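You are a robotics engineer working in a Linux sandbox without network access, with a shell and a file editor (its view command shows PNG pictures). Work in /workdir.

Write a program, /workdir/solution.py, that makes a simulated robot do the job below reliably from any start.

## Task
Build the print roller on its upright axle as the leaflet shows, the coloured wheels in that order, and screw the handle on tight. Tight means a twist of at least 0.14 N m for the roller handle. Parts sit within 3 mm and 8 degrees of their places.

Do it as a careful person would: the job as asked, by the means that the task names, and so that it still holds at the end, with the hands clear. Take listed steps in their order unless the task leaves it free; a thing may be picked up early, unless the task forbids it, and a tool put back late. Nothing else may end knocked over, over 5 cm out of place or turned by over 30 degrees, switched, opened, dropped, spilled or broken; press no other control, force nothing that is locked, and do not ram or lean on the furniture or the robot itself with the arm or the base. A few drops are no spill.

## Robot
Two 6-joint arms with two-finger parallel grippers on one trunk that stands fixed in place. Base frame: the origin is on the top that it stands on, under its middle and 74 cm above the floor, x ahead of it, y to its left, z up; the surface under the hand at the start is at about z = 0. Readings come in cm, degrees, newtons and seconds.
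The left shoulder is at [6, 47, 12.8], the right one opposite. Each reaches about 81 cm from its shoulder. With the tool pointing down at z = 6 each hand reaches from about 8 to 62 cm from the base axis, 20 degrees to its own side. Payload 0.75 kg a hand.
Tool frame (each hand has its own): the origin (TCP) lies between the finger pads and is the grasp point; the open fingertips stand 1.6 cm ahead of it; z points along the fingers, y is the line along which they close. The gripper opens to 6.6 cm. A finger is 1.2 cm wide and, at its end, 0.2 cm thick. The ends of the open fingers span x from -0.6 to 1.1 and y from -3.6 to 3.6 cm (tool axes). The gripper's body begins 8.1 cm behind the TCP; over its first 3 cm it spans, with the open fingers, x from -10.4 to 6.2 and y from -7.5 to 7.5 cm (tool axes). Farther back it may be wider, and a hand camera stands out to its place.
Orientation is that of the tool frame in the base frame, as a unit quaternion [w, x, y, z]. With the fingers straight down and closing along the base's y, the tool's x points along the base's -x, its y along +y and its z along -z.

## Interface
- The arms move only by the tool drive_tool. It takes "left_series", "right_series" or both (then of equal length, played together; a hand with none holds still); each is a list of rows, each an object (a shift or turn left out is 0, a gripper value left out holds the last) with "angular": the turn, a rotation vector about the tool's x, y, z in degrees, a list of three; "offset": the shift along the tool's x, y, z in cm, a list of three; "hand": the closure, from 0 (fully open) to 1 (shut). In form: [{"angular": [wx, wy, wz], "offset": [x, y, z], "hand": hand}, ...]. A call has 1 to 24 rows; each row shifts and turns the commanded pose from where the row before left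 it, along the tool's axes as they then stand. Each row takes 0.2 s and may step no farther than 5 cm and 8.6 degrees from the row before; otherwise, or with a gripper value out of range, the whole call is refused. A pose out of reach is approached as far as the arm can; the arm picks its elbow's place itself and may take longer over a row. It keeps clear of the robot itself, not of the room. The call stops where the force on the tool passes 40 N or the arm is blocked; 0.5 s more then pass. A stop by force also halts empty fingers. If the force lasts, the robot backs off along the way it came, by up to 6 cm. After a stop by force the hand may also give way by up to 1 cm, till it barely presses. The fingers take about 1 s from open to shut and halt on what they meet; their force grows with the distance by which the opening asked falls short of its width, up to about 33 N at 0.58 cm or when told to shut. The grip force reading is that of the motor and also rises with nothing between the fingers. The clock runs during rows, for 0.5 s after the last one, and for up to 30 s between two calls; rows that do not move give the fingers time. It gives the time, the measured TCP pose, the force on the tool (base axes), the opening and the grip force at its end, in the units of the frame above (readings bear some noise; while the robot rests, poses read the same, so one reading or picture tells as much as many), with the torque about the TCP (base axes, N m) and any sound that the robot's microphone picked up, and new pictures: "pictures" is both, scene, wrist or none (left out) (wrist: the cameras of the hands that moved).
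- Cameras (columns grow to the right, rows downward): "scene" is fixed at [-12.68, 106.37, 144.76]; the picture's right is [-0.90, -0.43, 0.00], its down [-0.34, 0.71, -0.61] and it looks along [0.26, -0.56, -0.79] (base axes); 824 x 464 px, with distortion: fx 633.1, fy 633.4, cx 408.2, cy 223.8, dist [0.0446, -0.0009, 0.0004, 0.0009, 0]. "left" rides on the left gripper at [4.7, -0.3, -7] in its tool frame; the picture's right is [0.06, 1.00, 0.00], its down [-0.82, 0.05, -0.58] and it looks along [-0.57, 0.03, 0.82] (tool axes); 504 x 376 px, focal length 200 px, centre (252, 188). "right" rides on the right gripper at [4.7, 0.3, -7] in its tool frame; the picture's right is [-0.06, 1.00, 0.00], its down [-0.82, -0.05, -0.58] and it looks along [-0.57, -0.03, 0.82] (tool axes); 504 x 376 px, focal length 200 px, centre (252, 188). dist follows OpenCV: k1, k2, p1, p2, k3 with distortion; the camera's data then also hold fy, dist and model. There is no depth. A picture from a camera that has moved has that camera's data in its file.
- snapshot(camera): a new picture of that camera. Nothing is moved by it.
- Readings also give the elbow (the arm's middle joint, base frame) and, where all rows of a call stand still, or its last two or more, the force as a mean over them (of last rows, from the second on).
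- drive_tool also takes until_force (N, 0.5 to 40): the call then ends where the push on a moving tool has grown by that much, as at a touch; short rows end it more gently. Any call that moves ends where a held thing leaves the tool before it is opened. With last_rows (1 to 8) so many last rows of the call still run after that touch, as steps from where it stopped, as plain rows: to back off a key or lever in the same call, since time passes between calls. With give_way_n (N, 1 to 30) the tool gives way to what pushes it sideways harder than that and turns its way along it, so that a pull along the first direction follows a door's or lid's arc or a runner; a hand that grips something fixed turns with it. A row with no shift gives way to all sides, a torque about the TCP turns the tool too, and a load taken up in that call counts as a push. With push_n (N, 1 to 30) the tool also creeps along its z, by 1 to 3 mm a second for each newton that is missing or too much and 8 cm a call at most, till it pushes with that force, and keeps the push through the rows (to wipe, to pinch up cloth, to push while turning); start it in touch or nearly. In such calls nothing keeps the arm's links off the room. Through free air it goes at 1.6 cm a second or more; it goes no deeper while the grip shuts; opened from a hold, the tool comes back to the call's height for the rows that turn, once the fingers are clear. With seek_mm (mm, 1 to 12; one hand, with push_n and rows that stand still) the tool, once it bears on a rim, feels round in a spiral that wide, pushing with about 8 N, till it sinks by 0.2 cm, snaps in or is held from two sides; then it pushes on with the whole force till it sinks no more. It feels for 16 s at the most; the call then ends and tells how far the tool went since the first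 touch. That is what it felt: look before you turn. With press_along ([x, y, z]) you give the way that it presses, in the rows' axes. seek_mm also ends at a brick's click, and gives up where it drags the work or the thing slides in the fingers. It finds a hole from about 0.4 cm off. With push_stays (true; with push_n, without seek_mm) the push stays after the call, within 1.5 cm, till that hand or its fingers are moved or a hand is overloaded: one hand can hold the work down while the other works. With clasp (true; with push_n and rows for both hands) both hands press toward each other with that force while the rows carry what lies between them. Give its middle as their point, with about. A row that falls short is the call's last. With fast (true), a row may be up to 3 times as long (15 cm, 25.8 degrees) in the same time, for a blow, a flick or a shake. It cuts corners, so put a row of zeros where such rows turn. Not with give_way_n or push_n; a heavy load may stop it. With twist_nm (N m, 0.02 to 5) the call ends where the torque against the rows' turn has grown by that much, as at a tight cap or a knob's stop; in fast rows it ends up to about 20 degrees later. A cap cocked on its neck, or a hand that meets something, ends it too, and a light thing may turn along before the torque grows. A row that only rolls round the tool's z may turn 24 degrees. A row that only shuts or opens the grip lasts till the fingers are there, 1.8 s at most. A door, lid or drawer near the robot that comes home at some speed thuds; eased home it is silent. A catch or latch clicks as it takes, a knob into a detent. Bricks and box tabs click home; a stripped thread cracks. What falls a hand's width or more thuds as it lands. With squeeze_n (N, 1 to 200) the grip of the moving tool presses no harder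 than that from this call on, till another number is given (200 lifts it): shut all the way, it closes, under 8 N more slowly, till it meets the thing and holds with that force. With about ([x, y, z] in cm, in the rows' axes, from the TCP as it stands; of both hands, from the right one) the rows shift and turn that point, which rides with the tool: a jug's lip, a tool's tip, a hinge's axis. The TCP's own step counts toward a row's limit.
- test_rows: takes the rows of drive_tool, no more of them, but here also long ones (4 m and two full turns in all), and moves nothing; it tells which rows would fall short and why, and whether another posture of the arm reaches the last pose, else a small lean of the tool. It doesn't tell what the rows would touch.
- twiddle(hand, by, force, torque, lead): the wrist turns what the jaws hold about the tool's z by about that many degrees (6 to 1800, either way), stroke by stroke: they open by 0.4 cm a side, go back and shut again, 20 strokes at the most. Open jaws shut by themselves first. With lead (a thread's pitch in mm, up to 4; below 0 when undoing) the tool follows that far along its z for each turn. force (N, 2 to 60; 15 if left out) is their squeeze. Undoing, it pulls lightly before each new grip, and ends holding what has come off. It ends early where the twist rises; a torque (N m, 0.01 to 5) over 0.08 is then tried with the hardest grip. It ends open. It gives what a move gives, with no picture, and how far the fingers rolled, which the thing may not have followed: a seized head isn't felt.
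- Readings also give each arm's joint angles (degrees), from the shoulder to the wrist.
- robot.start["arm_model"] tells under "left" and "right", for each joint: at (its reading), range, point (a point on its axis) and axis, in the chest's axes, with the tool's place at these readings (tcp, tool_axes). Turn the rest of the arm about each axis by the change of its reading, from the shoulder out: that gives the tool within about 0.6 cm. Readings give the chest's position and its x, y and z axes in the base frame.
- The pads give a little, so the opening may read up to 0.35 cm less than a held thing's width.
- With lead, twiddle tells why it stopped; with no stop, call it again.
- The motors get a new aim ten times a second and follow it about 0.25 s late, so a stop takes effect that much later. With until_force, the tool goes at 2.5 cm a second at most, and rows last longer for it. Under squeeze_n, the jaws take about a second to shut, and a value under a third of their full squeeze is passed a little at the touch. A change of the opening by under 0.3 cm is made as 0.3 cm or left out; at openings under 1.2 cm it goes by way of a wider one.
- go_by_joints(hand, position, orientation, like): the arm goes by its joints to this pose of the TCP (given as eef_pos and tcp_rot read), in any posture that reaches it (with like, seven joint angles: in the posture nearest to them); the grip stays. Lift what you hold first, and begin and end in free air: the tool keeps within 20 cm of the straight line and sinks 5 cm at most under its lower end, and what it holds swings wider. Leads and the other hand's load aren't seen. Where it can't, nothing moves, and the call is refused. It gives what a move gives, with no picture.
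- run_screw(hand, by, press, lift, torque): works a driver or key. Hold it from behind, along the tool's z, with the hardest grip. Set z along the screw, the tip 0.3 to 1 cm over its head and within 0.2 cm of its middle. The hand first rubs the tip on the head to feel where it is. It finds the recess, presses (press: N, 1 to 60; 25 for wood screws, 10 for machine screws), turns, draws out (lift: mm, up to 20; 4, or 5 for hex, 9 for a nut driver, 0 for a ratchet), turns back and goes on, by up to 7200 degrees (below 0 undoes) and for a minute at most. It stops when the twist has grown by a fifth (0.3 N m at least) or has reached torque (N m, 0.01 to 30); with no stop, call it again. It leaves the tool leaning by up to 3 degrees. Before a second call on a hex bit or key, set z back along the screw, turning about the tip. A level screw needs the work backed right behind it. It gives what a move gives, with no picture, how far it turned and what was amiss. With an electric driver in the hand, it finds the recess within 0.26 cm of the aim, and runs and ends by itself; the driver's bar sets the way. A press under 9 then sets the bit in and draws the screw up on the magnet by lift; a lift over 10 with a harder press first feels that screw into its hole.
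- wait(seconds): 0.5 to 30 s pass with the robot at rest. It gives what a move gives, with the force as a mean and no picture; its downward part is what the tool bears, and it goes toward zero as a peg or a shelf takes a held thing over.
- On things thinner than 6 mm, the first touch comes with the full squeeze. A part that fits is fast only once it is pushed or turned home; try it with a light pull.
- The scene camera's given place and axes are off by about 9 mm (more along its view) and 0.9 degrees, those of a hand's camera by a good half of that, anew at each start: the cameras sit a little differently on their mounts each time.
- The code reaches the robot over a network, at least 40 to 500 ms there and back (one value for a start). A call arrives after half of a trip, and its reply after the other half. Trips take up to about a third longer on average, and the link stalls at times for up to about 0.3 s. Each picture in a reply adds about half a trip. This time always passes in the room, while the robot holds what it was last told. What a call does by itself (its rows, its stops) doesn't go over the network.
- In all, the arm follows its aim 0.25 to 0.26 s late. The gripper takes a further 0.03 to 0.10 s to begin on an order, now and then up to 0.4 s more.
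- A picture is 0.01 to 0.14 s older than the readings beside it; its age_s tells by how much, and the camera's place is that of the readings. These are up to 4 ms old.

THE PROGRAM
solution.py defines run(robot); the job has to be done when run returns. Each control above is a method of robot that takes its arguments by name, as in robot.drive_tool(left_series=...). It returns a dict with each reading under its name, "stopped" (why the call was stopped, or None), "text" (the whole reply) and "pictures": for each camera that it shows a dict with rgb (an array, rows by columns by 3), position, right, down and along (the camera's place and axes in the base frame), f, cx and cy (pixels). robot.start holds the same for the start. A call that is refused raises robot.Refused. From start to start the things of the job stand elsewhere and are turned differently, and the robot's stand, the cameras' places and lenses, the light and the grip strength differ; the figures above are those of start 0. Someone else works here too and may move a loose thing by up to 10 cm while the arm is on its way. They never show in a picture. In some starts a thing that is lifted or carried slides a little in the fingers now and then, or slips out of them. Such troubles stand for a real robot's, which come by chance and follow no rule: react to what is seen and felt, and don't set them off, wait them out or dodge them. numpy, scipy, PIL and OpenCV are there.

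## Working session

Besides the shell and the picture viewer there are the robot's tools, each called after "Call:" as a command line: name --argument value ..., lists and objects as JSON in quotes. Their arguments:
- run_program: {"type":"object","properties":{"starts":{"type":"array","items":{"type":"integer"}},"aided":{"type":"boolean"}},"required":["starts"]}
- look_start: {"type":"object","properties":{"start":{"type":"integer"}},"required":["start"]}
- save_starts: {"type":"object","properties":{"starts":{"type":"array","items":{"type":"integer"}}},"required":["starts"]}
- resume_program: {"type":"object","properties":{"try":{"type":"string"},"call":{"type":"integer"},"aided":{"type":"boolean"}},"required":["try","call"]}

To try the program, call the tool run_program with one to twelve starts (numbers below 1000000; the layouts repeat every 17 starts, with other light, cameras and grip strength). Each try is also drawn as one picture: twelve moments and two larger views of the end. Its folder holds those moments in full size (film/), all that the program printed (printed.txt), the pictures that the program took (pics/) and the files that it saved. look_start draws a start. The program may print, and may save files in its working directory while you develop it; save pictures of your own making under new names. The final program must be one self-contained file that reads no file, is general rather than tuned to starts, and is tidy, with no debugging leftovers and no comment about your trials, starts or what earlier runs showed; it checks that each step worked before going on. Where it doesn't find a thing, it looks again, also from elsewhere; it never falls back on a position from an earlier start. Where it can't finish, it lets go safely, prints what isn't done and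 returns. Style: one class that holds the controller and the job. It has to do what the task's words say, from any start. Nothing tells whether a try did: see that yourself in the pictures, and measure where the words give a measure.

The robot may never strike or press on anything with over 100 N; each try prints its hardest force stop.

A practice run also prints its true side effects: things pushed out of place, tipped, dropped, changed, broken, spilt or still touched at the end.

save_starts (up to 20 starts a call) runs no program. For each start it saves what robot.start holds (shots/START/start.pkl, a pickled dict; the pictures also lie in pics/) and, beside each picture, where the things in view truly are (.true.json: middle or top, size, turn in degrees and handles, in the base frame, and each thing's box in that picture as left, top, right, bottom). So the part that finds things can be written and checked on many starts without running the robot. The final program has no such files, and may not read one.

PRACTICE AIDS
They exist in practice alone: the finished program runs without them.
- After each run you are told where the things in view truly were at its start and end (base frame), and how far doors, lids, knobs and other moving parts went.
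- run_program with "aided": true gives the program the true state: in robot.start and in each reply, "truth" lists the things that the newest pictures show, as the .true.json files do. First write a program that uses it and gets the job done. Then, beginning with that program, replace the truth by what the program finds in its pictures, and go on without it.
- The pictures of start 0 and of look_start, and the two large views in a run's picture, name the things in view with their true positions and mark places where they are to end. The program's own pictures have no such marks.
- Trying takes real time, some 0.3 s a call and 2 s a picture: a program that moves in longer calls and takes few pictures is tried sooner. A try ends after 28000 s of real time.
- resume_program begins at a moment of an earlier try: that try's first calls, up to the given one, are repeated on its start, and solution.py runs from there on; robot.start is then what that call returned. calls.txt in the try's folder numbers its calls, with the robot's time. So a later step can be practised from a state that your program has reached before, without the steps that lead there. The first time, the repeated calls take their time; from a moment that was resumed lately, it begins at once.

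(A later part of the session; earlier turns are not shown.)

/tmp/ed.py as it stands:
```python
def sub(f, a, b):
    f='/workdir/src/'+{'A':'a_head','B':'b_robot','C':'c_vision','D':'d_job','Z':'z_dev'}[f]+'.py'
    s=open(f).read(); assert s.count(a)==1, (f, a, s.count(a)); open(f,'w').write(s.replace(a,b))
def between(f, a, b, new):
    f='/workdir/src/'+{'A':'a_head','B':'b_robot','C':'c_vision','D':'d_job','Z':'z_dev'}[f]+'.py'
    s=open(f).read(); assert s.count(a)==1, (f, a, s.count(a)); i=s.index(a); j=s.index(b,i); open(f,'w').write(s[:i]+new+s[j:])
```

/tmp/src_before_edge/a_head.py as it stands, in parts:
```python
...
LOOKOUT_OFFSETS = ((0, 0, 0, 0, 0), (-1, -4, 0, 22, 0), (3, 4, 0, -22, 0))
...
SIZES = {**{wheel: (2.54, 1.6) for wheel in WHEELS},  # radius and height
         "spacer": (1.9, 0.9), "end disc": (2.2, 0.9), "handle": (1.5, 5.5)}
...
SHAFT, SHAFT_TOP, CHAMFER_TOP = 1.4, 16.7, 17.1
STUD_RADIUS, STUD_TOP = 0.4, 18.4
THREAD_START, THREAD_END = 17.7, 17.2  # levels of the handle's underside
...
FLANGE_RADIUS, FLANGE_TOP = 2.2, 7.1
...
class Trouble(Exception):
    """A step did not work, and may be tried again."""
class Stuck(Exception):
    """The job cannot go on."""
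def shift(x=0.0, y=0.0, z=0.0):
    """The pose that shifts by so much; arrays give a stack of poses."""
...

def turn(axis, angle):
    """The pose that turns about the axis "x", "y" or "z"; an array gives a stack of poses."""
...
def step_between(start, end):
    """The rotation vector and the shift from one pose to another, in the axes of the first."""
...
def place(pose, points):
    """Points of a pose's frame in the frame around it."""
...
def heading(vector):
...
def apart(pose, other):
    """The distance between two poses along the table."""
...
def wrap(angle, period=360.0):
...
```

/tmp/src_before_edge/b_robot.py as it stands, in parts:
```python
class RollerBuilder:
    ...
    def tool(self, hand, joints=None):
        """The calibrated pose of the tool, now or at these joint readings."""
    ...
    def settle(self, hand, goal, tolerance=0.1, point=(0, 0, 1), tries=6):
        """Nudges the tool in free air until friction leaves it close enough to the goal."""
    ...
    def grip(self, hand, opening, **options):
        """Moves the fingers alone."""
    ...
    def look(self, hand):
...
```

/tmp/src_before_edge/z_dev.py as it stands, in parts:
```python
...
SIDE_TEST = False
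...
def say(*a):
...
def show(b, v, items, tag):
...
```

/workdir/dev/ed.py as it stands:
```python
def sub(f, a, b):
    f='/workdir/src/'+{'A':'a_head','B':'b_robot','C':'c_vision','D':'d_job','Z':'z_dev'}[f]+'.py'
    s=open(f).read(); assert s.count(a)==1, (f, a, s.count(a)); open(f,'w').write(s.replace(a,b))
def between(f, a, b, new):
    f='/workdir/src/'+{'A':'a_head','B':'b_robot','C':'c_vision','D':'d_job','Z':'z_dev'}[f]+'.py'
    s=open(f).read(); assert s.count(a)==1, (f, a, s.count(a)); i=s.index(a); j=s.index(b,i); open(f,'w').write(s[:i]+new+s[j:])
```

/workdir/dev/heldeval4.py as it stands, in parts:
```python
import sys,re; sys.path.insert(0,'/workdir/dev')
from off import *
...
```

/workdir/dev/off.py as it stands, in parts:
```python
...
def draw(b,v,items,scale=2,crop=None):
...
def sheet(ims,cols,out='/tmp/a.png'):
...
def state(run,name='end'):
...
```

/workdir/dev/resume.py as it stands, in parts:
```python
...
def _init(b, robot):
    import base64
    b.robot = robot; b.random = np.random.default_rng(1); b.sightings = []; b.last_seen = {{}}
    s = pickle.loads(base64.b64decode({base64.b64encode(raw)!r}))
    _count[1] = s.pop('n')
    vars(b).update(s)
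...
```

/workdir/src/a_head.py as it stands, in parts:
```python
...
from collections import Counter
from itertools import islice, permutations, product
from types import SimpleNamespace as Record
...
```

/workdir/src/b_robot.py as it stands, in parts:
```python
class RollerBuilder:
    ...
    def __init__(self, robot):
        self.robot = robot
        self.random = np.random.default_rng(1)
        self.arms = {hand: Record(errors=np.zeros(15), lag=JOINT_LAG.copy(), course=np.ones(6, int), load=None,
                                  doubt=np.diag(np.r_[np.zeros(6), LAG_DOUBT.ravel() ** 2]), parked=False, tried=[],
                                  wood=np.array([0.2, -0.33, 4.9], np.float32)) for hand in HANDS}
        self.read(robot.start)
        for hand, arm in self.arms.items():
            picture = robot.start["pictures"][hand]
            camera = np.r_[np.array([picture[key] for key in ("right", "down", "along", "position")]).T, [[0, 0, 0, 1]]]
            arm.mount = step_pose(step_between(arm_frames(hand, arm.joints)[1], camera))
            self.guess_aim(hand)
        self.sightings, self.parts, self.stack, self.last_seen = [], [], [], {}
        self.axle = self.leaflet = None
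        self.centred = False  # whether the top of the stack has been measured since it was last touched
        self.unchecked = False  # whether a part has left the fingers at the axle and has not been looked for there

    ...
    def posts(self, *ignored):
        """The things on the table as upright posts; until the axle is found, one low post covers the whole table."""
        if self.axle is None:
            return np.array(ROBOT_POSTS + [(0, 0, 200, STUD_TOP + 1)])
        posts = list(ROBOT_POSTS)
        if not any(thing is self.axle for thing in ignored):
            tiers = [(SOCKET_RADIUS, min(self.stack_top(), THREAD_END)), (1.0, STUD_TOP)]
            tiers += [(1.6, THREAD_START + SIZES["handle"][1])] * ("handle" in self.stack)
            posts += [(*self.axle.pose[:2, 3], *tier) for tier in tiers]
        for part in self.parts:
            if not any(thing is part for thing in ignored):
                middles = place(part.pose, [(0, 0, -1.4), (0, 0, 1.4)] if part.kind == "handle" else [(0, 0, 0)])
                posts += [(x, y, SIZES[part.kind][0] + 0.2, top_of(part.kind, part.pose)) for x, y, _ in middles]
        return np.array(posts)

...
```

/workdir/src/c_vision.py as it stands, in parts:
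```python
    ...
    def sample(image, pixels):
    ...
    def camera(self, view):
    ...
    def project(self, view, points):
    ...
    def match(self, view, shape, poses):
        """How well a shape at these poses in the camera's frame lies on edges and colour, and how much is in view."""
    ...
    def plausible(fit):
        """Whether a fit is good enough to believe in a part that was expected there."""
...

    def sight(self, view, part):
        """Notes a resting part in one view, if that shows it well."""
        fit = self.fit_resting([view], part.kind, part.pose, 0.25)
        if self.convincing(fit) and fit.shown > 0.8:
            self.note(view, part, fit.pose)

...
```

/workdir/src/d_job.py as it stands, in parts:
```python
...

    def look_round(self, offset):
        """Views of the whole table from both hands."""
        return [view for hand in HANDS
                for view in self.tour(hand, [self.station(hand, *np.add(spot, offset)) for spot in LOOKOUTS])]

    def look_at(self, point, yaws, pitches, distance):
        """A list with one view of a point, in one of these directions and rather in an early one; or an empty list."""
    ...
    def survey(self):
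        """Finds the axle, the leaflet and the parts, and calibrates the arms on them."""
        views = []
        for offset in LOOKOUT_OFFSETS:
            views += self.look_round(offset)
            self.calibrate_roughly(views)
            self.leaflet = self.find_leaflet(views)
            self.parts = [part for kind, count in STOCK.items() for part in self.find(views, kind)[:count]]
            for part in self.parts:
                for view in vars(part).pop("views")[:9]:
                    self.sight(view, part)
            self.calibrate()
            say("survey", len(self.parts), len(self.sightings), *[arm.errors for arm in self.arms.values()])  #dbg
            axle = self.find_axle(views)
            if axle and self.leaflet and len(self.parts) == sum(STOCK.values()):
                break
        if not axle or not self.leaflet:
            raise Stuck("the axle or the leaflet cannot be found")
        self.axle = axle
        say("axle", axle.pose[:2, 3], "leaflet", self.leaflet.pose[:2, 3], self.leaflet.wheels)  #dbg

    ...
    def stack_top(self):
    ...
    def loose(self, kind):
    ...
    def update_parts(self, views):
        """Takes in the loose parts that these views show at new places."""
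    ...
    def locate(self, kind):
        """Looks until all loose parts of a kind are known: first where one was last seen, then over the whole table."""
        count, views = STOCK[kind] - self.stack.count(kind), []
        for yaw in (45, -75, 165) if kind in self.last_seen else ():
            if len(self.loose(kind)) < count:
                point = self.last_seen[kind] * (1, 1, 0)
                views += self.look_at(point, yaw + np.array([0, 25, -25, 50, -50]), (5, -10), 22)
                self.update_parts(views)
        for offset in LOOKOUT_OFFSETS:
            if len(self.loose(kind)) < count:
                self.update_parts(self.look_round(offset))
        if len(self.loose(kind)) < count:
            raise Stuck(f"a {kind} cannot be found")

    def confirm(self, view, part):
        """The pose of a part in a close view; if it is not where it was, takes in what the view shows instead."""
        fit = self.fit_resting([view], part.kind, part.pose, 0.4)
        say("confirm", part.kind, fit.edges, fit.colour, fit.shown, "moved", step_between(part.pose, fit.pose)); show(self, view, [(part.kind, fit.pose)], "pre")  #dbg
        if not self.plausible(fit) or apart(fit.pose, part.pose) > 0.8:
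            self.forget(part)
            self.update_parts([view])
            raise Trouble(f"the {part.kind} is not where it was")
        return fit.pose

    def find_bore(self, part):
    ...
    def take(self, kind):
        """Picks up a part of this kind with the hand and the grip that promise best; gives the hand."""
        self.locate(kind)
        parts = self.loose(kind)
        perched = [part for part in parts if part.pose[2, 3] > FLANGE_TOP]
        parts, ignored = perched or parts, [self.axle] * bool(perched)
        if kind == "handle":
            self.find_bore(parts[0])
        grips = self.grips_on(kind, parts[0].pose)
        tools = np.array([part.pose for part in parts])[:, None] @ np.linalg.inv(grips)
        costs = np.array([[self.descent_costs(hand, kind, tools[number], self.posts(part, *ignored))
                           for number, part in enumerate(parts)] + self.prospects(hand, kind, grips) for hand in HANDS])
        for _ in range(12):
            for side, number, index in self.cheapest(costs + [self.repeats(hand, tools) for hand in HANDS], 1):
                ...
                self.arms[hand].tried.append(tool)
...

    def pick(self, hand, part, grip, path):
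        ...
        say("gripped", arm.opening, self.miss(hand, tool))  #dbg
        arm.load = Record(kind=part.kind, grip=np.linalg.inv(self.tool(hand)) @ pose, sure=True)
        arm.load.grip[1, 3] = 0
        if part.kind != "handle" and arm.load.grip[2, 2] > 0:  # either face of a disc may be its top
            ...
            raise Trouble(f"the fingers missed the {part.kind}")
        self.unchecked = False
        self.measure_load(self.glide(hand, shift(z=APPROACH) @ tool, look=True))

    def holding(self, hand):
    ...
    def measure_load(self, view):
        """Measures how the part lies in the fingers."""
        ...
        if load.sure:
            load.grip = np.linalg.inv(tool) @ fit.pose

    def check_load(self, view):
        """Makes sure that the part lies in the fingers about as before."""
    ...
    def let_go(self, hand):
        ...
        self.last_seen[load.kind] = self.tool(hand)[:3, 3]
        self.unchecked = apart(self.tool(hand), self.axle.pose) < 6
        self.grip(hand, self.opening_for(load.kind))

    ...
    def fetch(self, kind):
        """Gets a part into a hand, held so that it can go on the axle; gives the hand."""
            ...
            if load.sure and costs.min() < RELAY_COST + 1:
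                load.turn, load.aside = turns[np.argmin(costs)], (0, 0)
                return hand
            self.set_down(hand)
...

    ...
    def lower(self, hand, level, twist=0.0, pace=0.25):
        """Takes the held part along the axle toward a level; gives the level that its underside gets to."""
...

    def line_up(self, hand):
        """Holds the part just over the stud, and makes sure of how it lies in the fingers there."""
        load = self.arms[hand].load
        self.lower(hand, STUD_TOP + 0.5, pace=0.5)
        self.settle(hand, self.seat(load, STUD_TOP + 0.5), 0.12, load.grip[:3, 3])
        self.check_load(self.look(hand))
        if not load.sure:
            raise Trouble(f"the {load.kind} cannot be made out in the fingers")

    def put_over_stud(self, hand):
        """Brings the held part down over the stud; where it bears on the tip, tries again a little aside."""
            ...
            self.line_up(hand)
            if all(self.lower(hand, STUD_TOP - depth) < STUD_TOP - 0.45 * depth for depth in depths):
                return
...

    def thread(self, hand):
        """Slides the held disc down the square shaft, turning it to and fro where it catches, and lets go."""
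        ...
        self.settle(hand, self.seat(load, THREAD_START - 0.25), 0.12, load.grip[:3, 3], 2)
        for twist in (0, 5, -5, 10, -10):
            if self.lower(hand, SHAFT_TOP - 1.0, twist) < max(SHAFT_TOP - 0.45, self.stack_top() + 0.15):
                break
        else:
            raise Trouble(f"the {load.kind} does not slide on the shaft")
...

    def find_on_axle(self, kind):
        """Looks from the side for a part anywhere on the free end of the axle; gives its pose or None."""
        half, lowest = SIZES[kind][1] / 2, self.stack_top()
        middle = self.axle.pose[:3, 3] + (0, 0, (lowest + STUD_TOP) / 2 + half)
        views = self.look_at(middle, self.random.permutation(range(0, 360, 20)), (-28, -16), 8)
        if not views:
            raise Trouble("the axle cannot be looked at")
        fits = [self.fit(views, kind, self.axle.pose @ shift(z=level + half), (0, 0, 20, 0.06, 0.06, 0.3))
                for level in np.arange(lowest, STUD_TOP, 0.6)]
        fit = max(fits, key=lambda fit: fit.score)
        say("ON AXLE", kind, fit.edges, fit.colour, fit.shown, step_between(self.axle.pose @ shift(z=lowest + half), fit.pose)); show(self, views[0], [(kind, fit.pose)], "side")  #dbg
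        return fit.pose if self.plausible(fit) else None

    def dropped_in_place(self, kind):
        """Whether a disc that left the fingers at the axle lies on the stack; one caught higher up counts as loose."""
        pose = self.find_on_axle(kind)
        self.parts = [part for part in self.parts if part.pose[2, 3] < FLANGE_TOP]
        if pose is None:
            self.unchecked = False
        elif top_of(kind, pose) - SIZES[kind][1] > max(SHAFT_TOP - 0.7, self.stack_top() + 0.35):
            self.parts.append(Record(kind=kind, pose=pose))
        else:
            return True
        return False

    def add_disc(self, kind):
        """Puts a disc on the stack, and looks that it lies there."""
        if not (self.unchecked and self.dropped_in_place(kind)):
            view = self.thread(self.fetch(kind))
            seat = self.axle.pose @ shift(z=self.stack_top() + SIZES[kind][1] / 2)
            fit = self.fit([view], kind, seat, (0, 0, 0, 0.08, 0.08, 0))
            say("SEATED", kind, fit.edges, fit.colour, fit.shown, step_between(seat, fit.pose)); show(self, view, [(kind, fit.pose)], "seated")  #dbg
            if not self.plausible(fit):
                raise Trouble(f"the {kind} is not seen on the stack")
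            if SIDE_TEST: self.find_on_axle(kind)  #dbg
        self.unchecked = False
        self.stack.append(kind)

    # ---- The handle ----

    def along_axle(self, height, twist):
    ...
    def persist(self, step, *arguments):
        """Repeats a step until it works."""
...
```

```bash
cd /workdir; cp -r src /tmp/src_before_034; cat > /tmp/e.py <<'E'
import sys; sys.path.insert(0,'/workdir/dev')
from ed import *
sub('C','''    def sight(self, view, part):''','''    def squared(self, view, kind, pose):
        """A part's pose, with a disc turned to the way the edges of its hole run where these show clearly."""
        eye = (np.linalg.inv(pose) @ self.camera(view))[:3, 3]
        if kind == "handle" or abs(eye[2]) < 0.3 * np.linalg.norm(eye):
            return pose
        x, y = np.meshgrid(*[np.linspace(-1.2, 1.2, 49)] * 2)
        face = np.dstack([x, y, np.full_like(x, np.copysign(SIZES[kind][1] / 2, eye[2]))])
        plan = self.sample(view.rgb, self.project(view, place(pose, face)))
        slopes = (cv2.Sobel(plan, -1, 1, 0) + 1j * cv2.Sobel(plan, -1, 0, 1))[abs(np.hypot(x, y) - 0.9) < 0.3]
        grain = np.sum(abs(slopes) * np.exp(4j * np.angle(slopes)))
        return pose @ turn("z", np.angle(grain, deg=True) / 4) if abs(grain) > 0.35 * abs(slopes).sum() else pose

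    def sight(self, view, part):''')
sub('B','''        self.unchecked = False  # whether a part has left the fingers at the axle and has not been looked for there''',
'''        self.unchecked = None  # the kind of a part that has left the fingers at the axle and is not accounted for''')
sub('B','''            tiers += [(1.6, THREAD_START + SIZES["handle"][1])] * ("handle" in self.stack)
''','''            crown = "handle" if "handle" in self.stack else self.unchecked
            if crown:
                tiers.append((SIZES[crown][0] + 0.1, THREAD_START + SIZES[crown][1]))
''')
sub('D','''        for offset in LOOKOUT_OFFSETS:
            if len(self.loose(kind)) < count:
                self.update_parts(self.look_round(offset))
        if len(self.loose(kind)) < count:
            raise Stuck(f"a {kind} cannot be found")
''','''        if len(self.loose(kind)) < count:
            self.update_parts(self.look_round())
        if len(self.loose(kind)) < count:
            raise Trouble(f"a {kind} cannot be found")
''')
sub('D','''    def look_round(self, offset):
        """Views of the whole table from both hands."""
''','''    def look_round(self):
        """Views of the whole table from both hands, each time from somewhat other places."""
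        offset = next(self.offsets)
''')
sub('D','''        for offset in LOOKOUT_OFFSETS:
            views += self.look_round(offset)''','''        for _ in LOOKOUT_OFFSETS:
            views += self.look_round()''')
sub('B','''        self.random = np.random.default_rng(1)
''','''        self.random, self.offsets = np.random.default_rng(1), cycle(LOOKOUT_OFFSETS)
''')
sub('A','from itertools import islice,','from itertools import cycle, islice,')
sub('D','''        arm.load = Record(kind=part.kind, grip=np.linalg.inv(self.tool(hand)) @ pose, sure=True)
''','''        grip = np.linalg.inv(self.tool(hand)) @ self.squared(view, part.kind, pose)
        arm.load = Record(kind=part.kind, grip=grip, sure=True)
''')
sub('D','''        self.unchecked = False
        self.measure_load(''','''        self.unchecked = None
        self.measure_load(''')
sub('D','''            load.grip = np.linalg.inv(tool) @ fit.pose
''','''            load.grip = np.linalg.inv(tool) @ self.squared(view, load.kind, fit.pose)
            say("  squared", step_between(before, tool @ load.grip)[2])  #dbg
''')
sub('D','''        self.unchecked = apart(self.tool(hand), self.axle.pose) < 6
''','''        self.unchecked = load.kind if apart(self.tool(hand), self.axle.pose) < 6 else None
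''')
sub('D','''                load.turn, load.aside = turns[np.argmin(costs)], (0, 0)
''','''                load.turn, load.aside, load.drag = turns[np.argmin(costs)], (0, 0), 0.0
''')
between('D','    def line_up(self, hand):','    def put_over_stud','''    def line_up(self, hand):
        """Holds the part just over the stud, notes how far friction keeps the arm short, and checks the grip."""
        load, level = self.arms[hand].load, STUD_TOP + 0.5
        load.drag = np.clip(self.lower(hand, level, pace=0.5) - level - 0.15, load.drag, 0.8)
        self.settle(hand, self.seat(load, level), 0.12, load.grip[:3, 3])
        self.check_load(self.look(hand))
        if not load.sure:
            raise Trouble(f"the {load.kind} cannot be made out in the fingers")

''')
sub('D','''            if all(self.lower(hand, STUD_TOP - depth) < STUD_TOP - 0.45 * depth for depth in depths):''',
'''            if all(self.lower(hand, STUD_TOP - depth - load.drag) < STUD_TOP - 0.45 * depth for depth in depths):''')
sub('D','''        for twist in (0, 5, -5, 10, -10):
            if self.lower(hand, SHAFT_TOP - 1.0, twist) < max(SHAFT_TOP - 0.45, self.stack_top() + 0.15):
                break
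''','''        for twist in (0, 5, -5, 11, -11, 18, -18):
            if self.lower(hand, SHAFT_TOP - 1.0 - load.drag, twist) < max(SHAFT_TOP - 0.45, self.stack_top() + 0.15):
                break
''')
between('D','    def find_on_axle(self, kind):','    # ---- The handle ----','''    def find_on_axle(self, kind):
        """Looks from above and from the side for a part anywhere on the free end of the axle; its pose or None."""
        half, lowest = SIZES[kind][1] / 2, self.stack_top()
        middle = self.axle.pose[:3, 3] + (0, 0, (lowest + STUD_TOP) / 2 + half)
        views = [view for pitches in ((0, -8), (-22, -14))
                 for view in self.look_at(middle, self.random.permutation(range(0, 360, 20)), pitches, 9)]
        if not views:
            raise Trouble("the axle cannot be looked at")
        for seen in [views] + [[view] for view in views if len(views) > 1]:
            fits = [self.fit(seen, kind, self.axle.pose @ shift(z=level + half), (2, 2, 20, 0.1, 0.1, 0.3))
                    for level in np.arange(lowest, STUD_TOP, 0.6)]
            fit = max(fits, key=lambda fit: fit.score)
            say("ON AXLE", kind, len(seen), fit.edges, fit.colour, fit.shown, step_between(self.axle.pose @ shift(z=lowest + half), self.squared(seen[0], kind, fit.pose))); [show(self, view, [(kind, fit.pose)], "side") for view in seen]  #dbg
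            if self.plausible(fit):
                return self.squared(seen[0], kind, fit.pose)
        return None

    def caught(self, kind, pose):
        """Whether a disc on the axle bears on the shaft's top, being too high there or turned against the square."""
        level, twist = pose[2, 3] - SIZES[kind][1] / 2, wrap(heading(pose[:, 0]) - heading(self.axle.pose[:, 0]), 90)
        return level > SHAFT_TOP - 0.7 and (level > self.stack_top() + 0.35 or abs(twist) > 9)

    def dropped_in_place(self, kind):
        """Whether a disc that left the fingers at the axle lies on the stack; one caught higher up counts as loose."""
        pose = self.find_on_axle(kind)
        self.parts = [part for part in self.parts if part.pose[2, 3] < FLANGE_TOP]
        if pose is not None and self.caught(kind, pose):
            self.parts.append(Record(kind=kind, pose=pose))
            return False
        return pose is not None

    def add_disc(self, kind):
        """Puts a disc on the stack, and looks that it lies there."""
        if not (self.unchecked and self.dropped_in_place(kind)):
            view = self.thread(self.fetch(kind))
            seat = self.axle.pose @ shift(z=self.stack_top() + SIZES[kind][1] / 2)
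            fit = self.fit([view], kind, seat, (0, 0, 0, 0.08, 0.08, 0))
            say("SEATED", kind, fit.edges, fit.colour, fit.shown, step_between(seat, self.squared(view, kind, fit.pose))); show(self, view, [(kind, fit.pose)], "seated")  #dbg
            if not self.plausible(fit) or self.caught(kind, self.squared(view, kind, fit.pose)):
                raise Trouble(f"the {kind} is not seen on the stack")
            if SIDE_TEST: self.find_on_axle(kind)  #dbg
        self.unchecked = None
        self.stack.append(kind)

''')
sub('D','''        self.unchecked = False
        if not self.plausible(fit):
            self.stack.remove''','''        self.unchecked = None
        if not self.plausible(fit):
            self.stack.remove''')
E
python /tmp/e.py; grep -n "unchecked" src/*.py | cut -c1-170; cat dev/drops.py; cat dev/build.sh; grep -n "look_round\|LOOKOUT_OFF" dev/*.py src/*.py | cut -c1-150
```

```text
src/b_robot.py:21:        self.unchecked = None  # the kind of a part that has left the fingers at the axle and is not accounted for
src/b_robot.py:186:            crown = "handle" if "handle" in self.stack else self.unchecked
src/d_job.py:289:        self.unchecked = None
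src/d_job.py:336:        self.unchecked = load.kind if apart(self.tool(hand), self.axle.pose) < 6 else None
src/d_job.py:488:        if not (self.unchecked and self.dropped_in_place(kind)):
src/d_job.py:496:        self.unchecked = None
src/d_job.py:534:        if self.unchecked and "handle" not in self.stack and self.find_on_axle("handle") is not None:
src/d_job.py:562:        self.unchecked = None

_travel = RollerBuilder.travel
_drops = [0]
def _dropping(self, hand, path, opening=None):
    arm = self.arms[hand]
    if arm.load and _drops[0] < 7 and self.chance.random() < 0.5 and len(path) > 6:
        _drops[0] += 1
        k = int(self.chance.integers(len(path) // 3, len(path) + 1))
        aims = [self.aim_for(hand, j) for j in path[:k + 3]]
        rows = self.rows(hand, aims)
        rows[min(k, len(rows)) - 2]["hand"] = 0.0
        arm.aim = aims[-1]; arm.parked = False
        reply = self.drive(hand, rows + [{}])
        say("TROUBLE DROP", arm.load.kind, self.tool(hand)[:3, 3], "axle", apart(self.tool(hand), self.axle.pose), "thud" in reply["text"])
        raise Trouble("dropped")
    return _travel(self, hand, path, opening)
RollerBuilder.travel = _dropping
def job(b):
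    b.chance = np.random.default_rng(int(abs(b.robot.start["pictures"]["scene"]["position"][0]) * 1000))
    b.build()
#!/bin/bash
# build.sh [extra]: dev build; build.sh final: clean build
cd /workdir
if [ "$1" = final ]; then cat src/[a-y]_*.py | grep -v '#dbg$' > solution.py; else cat src/[a-z]_*.py "$@" > solution.py; fi
python3 -m py_compile solution.py && wc -l solution.py
dev/replay.py:15:    b.look_round=lambda offset:get(*next(rounds,(0,0)))
dev/survey_only.py:3:    views = b.look_round(LOOKOUT_OFFSETS[0])
dev/surveytest.py:14:    b.look_round=lr
src/a_head.py:46:LOOKOUT_OFFSETS = ((0, 0, 0, 0, 0), (-1, -4, 0, 22, 0), (3, 4, 0, -22, 0))
src/b_robot.py:8:        self.random, self.offsets = np.random.default_rng(1), cycle(LOOKOUT_OFFSETS)
src/d_job.py:15:    def look_round(self):
src/d_job.py:42:        for _ in LOOKOUT_OFFSETS:
src/d_job.py:43:            views += self.look_round()
src/d_job.py:119:            self.update_parts(self.look_round())
```

```bash
cd /workdir; python --version; cat > /tmp/e.py <<'E'
import sys; sys.path.insert(0,'/workdir/dev')
from ed import *
sub('D','''        parts, ignored = perched or parts, [self.axle] * bool(perched)
''','''        parts, ignored = perched or parts, [self.axle] * bool(perched)
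        self.unchecked = kind if perched else None
''')
E
python /tmp/e.py; sed -i 's/def lr(offset)/def lr()/' dev/surveytest.py; sed -n 1,30p dev/surveytest.py; python - <<'E'
import sys,re; sys.path.insert(0,'/workdir/dev')
from off import *
pickle.dumps(cycle((1,2)))
for f in sorted(glob.glob('/workdir/runs/02[4-9]_*/state_discs.pkl')+glob.glob('/workdir/runs/033*/state_discs.pkl')):
    run=f.split('/')[-2]; b,L=state(run,'discs'); byn={o.get('n'):o for o in L}
    for l in open(f'/workdir/runs/{run}/out.txt'):
        m=re.match(r'\[(\d+)\] SEATED end disc',l)
        if m:
            o=byn[int(m.group(1))]; hand=list(o['pictures'])[0]; v=view(b,o,hand)
            seat=b.axle.pose@shift(z=16.65); fit=b.fit([v],'end disc',seat,(0,0,0,.08,.08,0))
            print(run,'%.2f %.1f'%(fit.edges,step_between(seat,b.squared(v,'end disc',fit.pose))[2]),end=' | ')
E
```

```text
Python 3.13.15
import sys; sys.path.insert(0,'/workdir/dev')
from dataset import *
import off
AX={}
for f in glob.glob('/workdir/shots/*/pics/*.true.json'):
    for t in json.load(open(f))['things']: AX.setdefault(int(f.split('/')[3]),{})[(NAMES.get(t['name'],t['name']),*np.round(t['centre'][:2],1))]=1
sel=[int(a) for a in sys.argv[2:]]
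for s,run in [x for x in runs().items() if not sel or x[0] in sel][int(sys.argv[1][0])::int(sys.argv[1][2])]:
    b=fresh(); V=survey_views(b,run); rounds=iter([V]); n=[0]; t0=time.process_time()
    def lr(o):
        n[0]+=1
        if n[0]>1: raise Trouble()
        return V
    b.look_round=lr
    fits=[]; f0=b.find
    def find(v,k):
        p=f0(v,k); fits.extend((k,i<STOCK[k],q.fit.edges,q.fit.colour,len(q.views),q.pose[:2,3]) for i,q in enumerate(p)); return p
    b.find=find
    try: b.survey()
    except Trouble: pass
    T=list(AX[s%17]); err=lambda k,p:min([np.linalg.norm(np.array(t[1:])-p) for t in T if t[0]==k] or [-1])
    e=[err(p.kind,p.pose[:2,3]) for p in b.parts]
    print(run,'OK ' if n[0]==1 and max(e)<1 else 'BAD',len(b.parts),'leaflet',b.leaflet is not None,'axle %.2f'%(err('roller axle',b.axle.pose[:2,3]) if b.axle else -9),'parts %.2f'%max(e),'cpu %.0f'%(time.process_time()-t0),
          'weak',[(k,round(a,2),round(c,2),m) for k,ok,a,c,m,p in fits if ok and (a<.55 or c<.8)],'false',[(k,round(a,2),round(c,2),m,p.round()) for k,ok,a,c,m,p in fits if err(k,p)>2],flush=True)
024_start11 0.63 3.5 | 024_start21 0.51 -5.9 | 024_start28 0.54 -1.7 | 025_start21 0.53 4.1 | 025_start24 0.49 -10.0 | 025_start28 0.57 -0.0 | 025_start45 0.58 2.2 | 025_start47 0.58 0.0 | 025_start50 0.55 -0.0 | 025_start62 0.62 0.8 | 025_start79 0.63 -0.5 | 026_start0 0.56 -0.0 | 026_start1 0.53 -2.1 | 026_start4 0.58 0.3 | 026_start5 0.63 -0.0 | 028_start103 0.57 -3.2 | 033_start300 0.59 0.9 | 033_start302 0.55 -1.2 | 033_start303 0.58 -0.6 | 033_start304 0.57 1.3 | 033_start305 0.55 -0.0 | 033_start306 0.56 -1.5 | 033_start307 0.60 -7.4 | 033_start308 0.59 5.4 | 033_start309 0.57 2.2 | 033_start310 0.58 0.3 | 033_start311 0.62 0.0 | <stdin>:3: DeprecationWarning: Pickle, copy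, and deepcopy support will be removed from itertools in Python 3.14.
```

```bash
cd /workdir; sed -i 's/def lr(o):/def lr():/' dev/surveytest.py; for r in 025_start24 033_start307 024_start21; do grep -v -e follow -e nudge runs/$r/out.txt | grep -B5 -A1 "SEATED end" | cut -c1-170; done; python - <<'E'
import sys,re; sys.path.insert(0,'/workdir/dev')
from off import *
ims=[]
for run in ('025_start24','033_start307','024_start21','033_start308'):
    b,L=state(run,'discs'); byn={o.get('n'):o for o in L}
    for l in open(f'/workdir/runs/{run}/out.txt'):
        m=re.match(r'\[(\d+)\] SEATED end disc',l)
        if m:
            o=byn[int(m.group(1))]; hand=list(o['pictures'])[0]; v=view(b,o,hand)
            seat=b.axle.pose@shift(z=16.65); fit=b.fit([v],'end disc',seat,(0,0,0,.08,.08,0))
            ims.append(draw(b,v,[('end disc',fit.pose)],4,420))
sheet(ims,4)
E
```

```text
[193] load 0.62 0.8 1.0 change [-0.2  -0.04  3.24  0.03 -0.02 -0.03]
[194] lower 18.9 0.0 [ 0.04 -0.06  0.1 ]
[196] load 0.66 0.85 1.0 change [ 0.47 -0.05 -0.52  0.05 -0.   -0.03]
[197] lower 17.45 0.0 [-0.07  0.06  0.12]
[198] lower 15.7 0 [0.   0.19 0.45]
[200] SEATED end disc 0.49 0.77 1.0 [ 0.    0.    0.   -0.    0.01  0.  ]
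[209] CENTRE 0.57 0.88 [ 0.    0.    0.41  0.1  -0.01  0.12] 0.76 [ 0.04 -0.    0.12]
[218] load 0.63 0.94 1.0 change [-0.84  0.11 -0.08  0.05  0.03 -0.03]
[219] lower 18.9 0.0 [-0.14  0.    0.17]
[227] load 0.63 0.94 1.0 change [ 0.03 -0.26 -1.38  0.01 -0.   -0.02]
[228] lower 17.45 0.0 [ 0.03 -0.05  0.18]
[229] lower 15.7 0 [ 0.03 -0.    0.47]
[231] SEATED end disc 0.6 0.92 1.0 [ 0.    0.   -0.   -0.06 -0.03  0.  ]
[240] CENTRE 0.64 0.92 [ 0.    0.    1.08  0.06 -0.03  0.05] 0.81 [ 0.01 -0.07 -0.01]
[219]   wide 0.54 0.94 1.0 [-0.87  0.55  6.63 -0.06  0.05 -0.03]
[220] lower 17.45 0.0 [0.02 0.09 0.26]
[222] lower 15.7 0 [0.05 0.03 0.75]
[223] lower 15.7 5 [-0.01 -0.06  0.75]
[224] lower 15.7 -5 [0.02 0.11 0.52]
[226] SEATED end disc 0.51 0.93 1.0 [ 0.    0.   -0.    0.04 -0.04  0.  ]
[235] CENTRE 0.58 0.79 [ 0.    0.   -2.05 -0.05  0.04  0.02] 0.74 [-0.01  0.04 -0.01]
```

View /tmp/a.png

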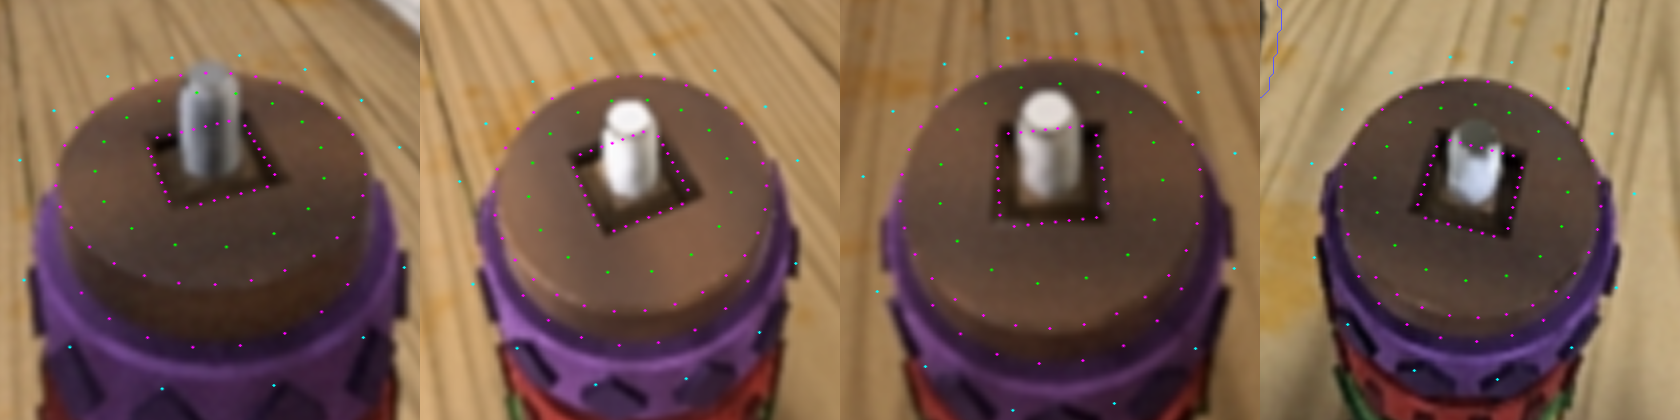

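```bash
cd /workdir; python - <<'E'
import sys,re; sys.path.insert(0,'/workdir/dev')
from off import *
for f in sorted(glob.glob('/workdir/runs/02[4-9]_*/state_discs.pkl')+glob.glob('/workdir/runs/033*/state_discs.pkl')):
    run=f.split('/')[-2]; b,L=state(run,'discs'); byn={o.get('n'):o for o in L}
    for l in open(f'/workdir/runs/{run}/out.txt'):
        m=re.match(r'\[(\d+)\] SEATED end disc',l)
        if m:
            o=byn[int(m.group(1))]; hand=list(o['pictures'])[0]; v=view(b,o,hand)
            seat=b.axle.pose@shift(z=16.65); fit=b.fit([v],'end disc',seat,(0,0,0,.08,.08,.25))
            low=b.axle.pose@shift(z=16.2); fit2=b.fit([v],'end disc',low,(0,0,0,.08,.08,.25))
            print(run,'%.2f %.2f (%.2f)'%(fit.edges,step_between(seat,fit.pose)[5],step_between(low,fit2.pose)[5]),end=' | ')
E
```

```text
024_start11 0.64 0.11 (0.52) | 024_start21 0.51 0.05 (0.45) | 024_start28 0.58 0.30 (0.70) | 025_start21 0.53 -0.02 (0.41) | 025_start24 0.51 0.14 (0.59) | 025_start28 0.60 0.34 (0.77) | 025_start45 0.58 0.08 (0.45) | 025_start47 0.59 0.07 (0.49) | 025_start50 0.56 0.13 (0.51) | 025_start62 0.62 -0.01 (0.42) | 025_start79 0.63 0.04 (0.47) | 026_start0 0.56 -0.02 (0.42) | 026_start1 0.59 0.31 (0.74) | 026_start4 0.59 0.21 (0.64) | 026_start5 0.62 -0.03 (0.40) | 028_start103 0.59 0.17 (0.61) | 033_start300 0.60 0.07 (0.48) | 033_start302 0.57 0.22 (0.64) | 033_start303 0.59 0.26 (0.62) | 033_start304 0.58 0.16 (0.58) | 033_start305 0.56 0.18 (0.56) | 033_start306 0.56 -0.01 (0.41) | 033_start307 0.60 -0.06 (0.36) | 033_start308 0.60 0.17 (0.57) | 033_start309 0.60 0.41 (0.39) | 033_start310 0.60 0.13 (0.56) | 033_start311 0.62 -0.05 (0.40) | 
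```

```bash
cd /workdir; cat > /tmp/e.py <<'E'
import sys; sys.path.insert(0,'/workdir/dev')
from ed import *
sub('D','''self.squared(seen[0], kind, fit.pose))); [show''','''fit.pose)); [show''')
sub('D','''                return self.squared(seen[0], kind, fit.pose)
''','''                return fit.pose
''')
between('D','    def caught(self, kind, pose):','    def dropped_in_place','''    def caught(self, kind, pose):
        """Whether a disc on the axle bears on the top of the shaft instead of the stack."""
        return pose[2, 3] - SIZES[kind][1] / 2 > max(SHAFT_TOP - 0.7, self.stack_top() + 0.38)

''')
sub('D','''            fit = self.fit([view], kind, seat, (0, 0, 0, 0.08, 0.08, 0))
''','''            fit = self.fit([view], kind, seat, (0, 0, 0, 0.08, 0.08, 0.25))
''')
sub('D','''step_between(seat, self.squared(view, kind, fit.pose)))''','''step_between(seat, fit.pose))''')
sub('D','''self.caught(kind, self.squared(view, kind, fit.pose)):''','''self.caught(kind, fit.pose):''')
sub('B','''        self.random, self.offsets = np.random.default_rng(1), cycle(LOOKOUT_OFFSETS)
''','''        self.random = np.random.default_rng(1)
''')
sub('B','''        self.axle = self.leaflet = None
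''','''        self.axle = self.leaflet = None
        self.rounds = 0  # how often the hands have looked round the table
''')
sub('A','from itertools import cycle, islice,','from itertools import islice,')
sub('D','''        offset = next(self.offsets)
''','''        offset = LOOKOUT_OFFSETS[self.rounds % len(LOOKOUT_OFFSETS)]
        self.rounds += 1
''')
E
python /tmp/e.py; sed -i "s/b.last_seen = {{}}/b.last_seen = {{}}; b.rounds = 1/" dev/resume.py
cat > /tmp/job.py <<'E'
def job(b):
    b.unchecked = "spacer"; b.rounds = 1
    for k in ("spacer", "red wheel", "spacer", "purple wheel", "end disc"): b.persist(b.add_disc, k)
    b.persist(b.add_handle); b.persist(b.withdraw)
E
python dev/resume.py 033_start301 end /tmp/job.py
```

```text
1600 solution.py
resume at call 558
```

Call:
resume_program --try "033_start301" --call 558

```text
start 301: the program ran to its end; ended at 1603 s after 269 calls; force stops 0; side effects: none; picture: runs/034_start301/film.png
truly, at the start (base frame, cm): dot print wheel middle [24.2, -1.7, 0.8], turned -24.0 degrees; spacer middle [38.4, -10.2, 0.5], turned -1.0 degrees; leaf print wheel middle [14.4, 20.8, 0.8], turned -88.0 degrees; spacer middle [41.4, 7.2, 0.5], turned -49.0 degrees; bar print wheel middle [39.0, -19.0, 0.8], turned 115.0 degrees; spacer middle [33.6, 27.7, 0.5], turned -103.0 degrees; diamond print wheel middle [17.8, -16.6, 0.8], turned 16.0 degrees; end disc middle [41.8, -3.6, 0.5], turned -45.0 degrees; roller handle middle [19.2, -23.5, 1.3], turned 6.0 degrees; roller axle middle [31.0, -12.0, 9.6], turned -90.0 degrees
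truly, at the end (base frame, cm): dot print wheel middle [31.0, -12.0, 7.9], turned 176.0 degrees; leaf print wheel middle [31.0, -12.0, 10.4], turned -4.0 degrees; spacer middle [31.0, -12.0, 14.1], turned -4.0 degrees; bar print wheel middle [31.0, -12.0, 12.9], turned 86.0 degrees; spacer middle [31.0, -12.0, 11.6], turned 174.0 degrees; diamond print wheel middle [31.0, -12.0, 15.3], turned -94.0 degrees; end disc middle [31.0, -12.0, 16.6], turned 175.0 degrees; roller handle middle [31.0, -12.0, 19.9], turned 86.0 degrees; roller axle middle [31.0, -12.0, 9.6], turned -94.0 degrees
```

```bash
cd /workdir; grep -v -e follow -e nudge runs/034_start301/out.txt | cut -c1-190 | head -90; R=runs/034_start301;  python dev/mont.py /tmp/a.png 3 0.6 $(ls $R/v*.jpg | head -6)
```

```text
[563] ON AXLE spacer 2 0.53 0.94 1.0 [-2.74  1.65 28.37  0.07  0.07  5.3 ]
[564] TAKE spacer [ 31.15 -11.87  16.95] right cost 1.13 joints [ 53.14  11.92  83.02   2.77  81.73 -27.34] pitch -4.0
[565] confirm spacer 0.65 0.94 1.0 moved [  0.61   0.6  -15.48   0.15   0.05   0.01]
[566] confirm spacer 0.54 0.94 1.0 moved [-0.4  -0.39 10.14 -0.09 -0.19 -0.01]
[566] height -0.01
[568] gripped 3.72 [ 0.18  0.03 -0.06]
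[569] load 0.41 0.94 1.0 change [-0.81  0.33  0.22  0.07  0.18  0.14]
[569]   again 0.47 0.94 1.0 change [-1.6   1.9  -3.16  0.18  0.34 -0.03] SLID
[569]   wide 0.56 0.94 1.0 [-4.52  7.76 -6.63  0.18  0.42 -0.15] SLID
[569]   squared -6.86
[569] mounting 0.1 -14.12 [-0.13  0.    1.39]
[571] load 0.62 0.94 1.0 change [ 0.01  0.73 -1.51 -0.01 -0.01  0.02]
[571]   squared -2.49
[572] lower 18.9 0.0 [ 0.04 -0.1   0.2 ]
[575] load 0.65 0.94 1.0 change [-0.39  0.18  0.39 -0.   -0.03  0.02]
[575]   squared 0.98
[576] lower 17.4 0.0 [0.12 0.03 0.05]
[579] lower 15.65 0 [ 0.16 -0.05  0.18]
[580] lower 11.3 0 [0.05 0.1  0.17]
[582] SEATED spacer 0.58 0.71 1.0 [ 0.    0.   -0.   -0.01 -0.11  0.11]
[583] TAKE red wheel [ 38.98 -19.01   0.8 ] right cost 0.01 joints [ 38.62  22.86  99.83   4.64  54.94 -50.85] pitch -4.0
[584] confirm red wheel 0.69 0.94 1.0 moved [ 0.    0.   -0.03 -0.05 -0.07  0.  ]
[585] confirm red wheel 0.65 0.94 1.0 moved [0.   0.   1.3  0.03 0.02 0.  ]
[585] height 0.07
[587] gripped 5.17 [-0.03 -0.01 -0.13]
[588] load 0.62 0.94 1.0 change [-0.18 -0.1   1.05 -0.   -0.02 -0.04]
[588]   squared -1.35
[588] mounting 0.01 -3.84 [0.23 0.01 0.89]
[590] load 0.63 0.94 1.0 change [-0.08  0.1   2.05  0.   -0.01 -0.02]
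[590]   squared 0.69
[591] lower 18.9 0.0 [-0.1  -0.1   0.04]
[594] load 0.63 0.94 1.0 change [-0.02  0.22 -0.62  0.   -0.01 -0.01]
[594]   squared -0.57
[595] lower 17.45 0.0 [-0.03 -0.11  0.03]
[596] lower 15.7 0 [ 0.04  0.01 -0.07]
[597] lower 12.2 0 [ 0.02 -0.12 -0.01]
[599] SEATED red wheel 0.56 0.74 1.0 [ 0.    0.   -0.    0.05 -0.14  0.37]
[600] TAKE spacer [41.43  7.22  0.45] right cost 0.6 joints [ 62.98  52.38  51.31 -24.7   56.    53.49] pitch -31.0
[601] confirm spacer 0.77 0.94 1.0 moved [ 0.    0.    3.77 -0.02  0.09  0.  ]
[602] confirm spacer 0.72 0.94 1.0 moved [0.   0.   1.69 0.03 0.11 0.  ]
[602] height -0.07
[605] gripped 3.65 [-0.08  0.2  -0.01]
[606] load 0.59 0.58 1.0 change [ 0.44 -0.48 -1.41 -0.02 -0.03  0.04]
[606]   squared -4.67
[606] mounting 0.55 -31.66 [ 0.27 -0.01  1.39]
[609] load 0.63 0.94 1.0 change [-0.22  0.03 -1.02  0.04 -0.01  0.01]
[609]   squared 0.95
[610] lower 18.9 0.0 [-0.04 -0.13  0.12]
[613] load 0.64 0.94 1.0 change [-0.04 -0.52 -2.17  0.01  0.    0.01]
[613]   squared 0.44
[614] lower 17.45 0.0 [-0.07 -0.13  0.12]
[616] lower 15.7 0 [-0.04 -0.03  0.05]
[617] lower 13.8 0 [-0.03 -0.01 -0.02]
[619] SEATED spacer 0.57 0.7 1.0 [ 0.    0.   -0.    0.01 -0.15  0.08]
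[620] TAKE purple wheel [ 17.89 -16.59   0.8 ] right cost 0.13 joints [ 62.15   3.75 130.41  17.    38.6  -62.19] pitch -13.0
[621] confirm purple wheel 0.71 0.94 1.0 moved [ 0.    0.    4.05 -0.08 -0.    0.  ]
[622] confirm purple wheel 0.67 0.94 1.0 moved [ 0.    0.    9.18 -0.01  0.06  0.  ]
[622] height 0.19
[625] gripped 5.15 [-0.01  0.02 -0.08]
[626] load 0.65 0.94 1.0 change [-0.36 -0.17 -1.59 -0.03  0.07 -0.07]
[626]   squared -0.71
[626] mounting 0.1 -13.58 [0.21 0.01 1.04]
[629] load 0.63 0.94 1.0 change [ 0.93  0.14  1.05  0.02 -0.04 -0.03]
[629]   squared 0.02
[630] lower 18.9 0.0 [-0.06 -0.1  -0.19]
[633] load 0.64 0.94 1.0 change [ 0.38  0.17 -1.59 -0.    0.    0.01]
[633]   squared -0.13
[634] lower 17.45 0.0 [-0.11 -0.14 -0.28]
[637] lower 15.7 0 [-0.01 -0.17 -0.12]
[638] lower 14.7 0 [-0.02 -0.15 -0.05]
[640] SEATED purple wheel 0.62 0.88 1.0 [ 0.    0.   -0.   -0.11 -0.07  0.15]
[641] TAKE end disc [41.78 -3.58  0.45] right cost 0.01 joints [50.26 46.57 57.29  0.25 72.51  9.33] pitch -4.0
[642] confirm end disc 0.43 0.94 1.0 moved [ 0.    0.   -5.92  0.02 -0.    0.  ]
[643] confirm end disc 0.37 0.94 1.0 moved [  0.     0.   -10.58   0.03  -0.03   0.  ]
[643] TROUBLE the end disc is not where it was
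[647] new place end disc [41.77 -3.63  0.45] 0.52 0.94
[648] TAKE end disc [41.77 -3.63  0.45] right cost 0.01 joints [50.7  46.91 56.63 -1.3  73.43 32.84] pitch -4.0
[649] confirm end disc 0.42 0.94 1.0 moved [ 0.    0.   -3.11 -0.04  0.01  0.  ]
[649] TROUBLE the end disc is not where it was
[652] new place end disc [41.85 -3.62  0.45] 0.56 0.94
[653] TAKE end disc [41.85 -3.62  0.45] right cost 0.01 joints [ 49.69  46.63  57.17   1.9   72.59 -13.86] pitch -4.0
[654] confirm end disc 0.44 0.94 1.0 moved [ 0.    0.    4.67  0.02 -0.03  0.  ]
[655] confirm end disc 0.42 0.94 1.0 moved [ 0.    0.    1.59 -0.06 -0.03  0.  ]
[655] TROUBLE the end disc is not where it was
[659] new place end disc [41.85 -3.65  0.45] 0.54 0.94
[660] TAKE end disc [41.85 -3.65  0.45] right cost 0.01 joints [50.85 47.49 55.54 -2.05 74.58 46.84] pitch -4.0
[661] confirm end disc 0.43 0.94 1.0 moved [ 0.    0.    1.67 -0.02 -0.09  0.  ]
[662] confirm end disc 0.41 0.94 1.0 moved [0.   0.   2.76 0.04 0.03 0.  ]
[662] TROUBLE the end disc is not where it was
[666] new place end disc [41.83 -3.66  0.45] 0.53 0.94
```

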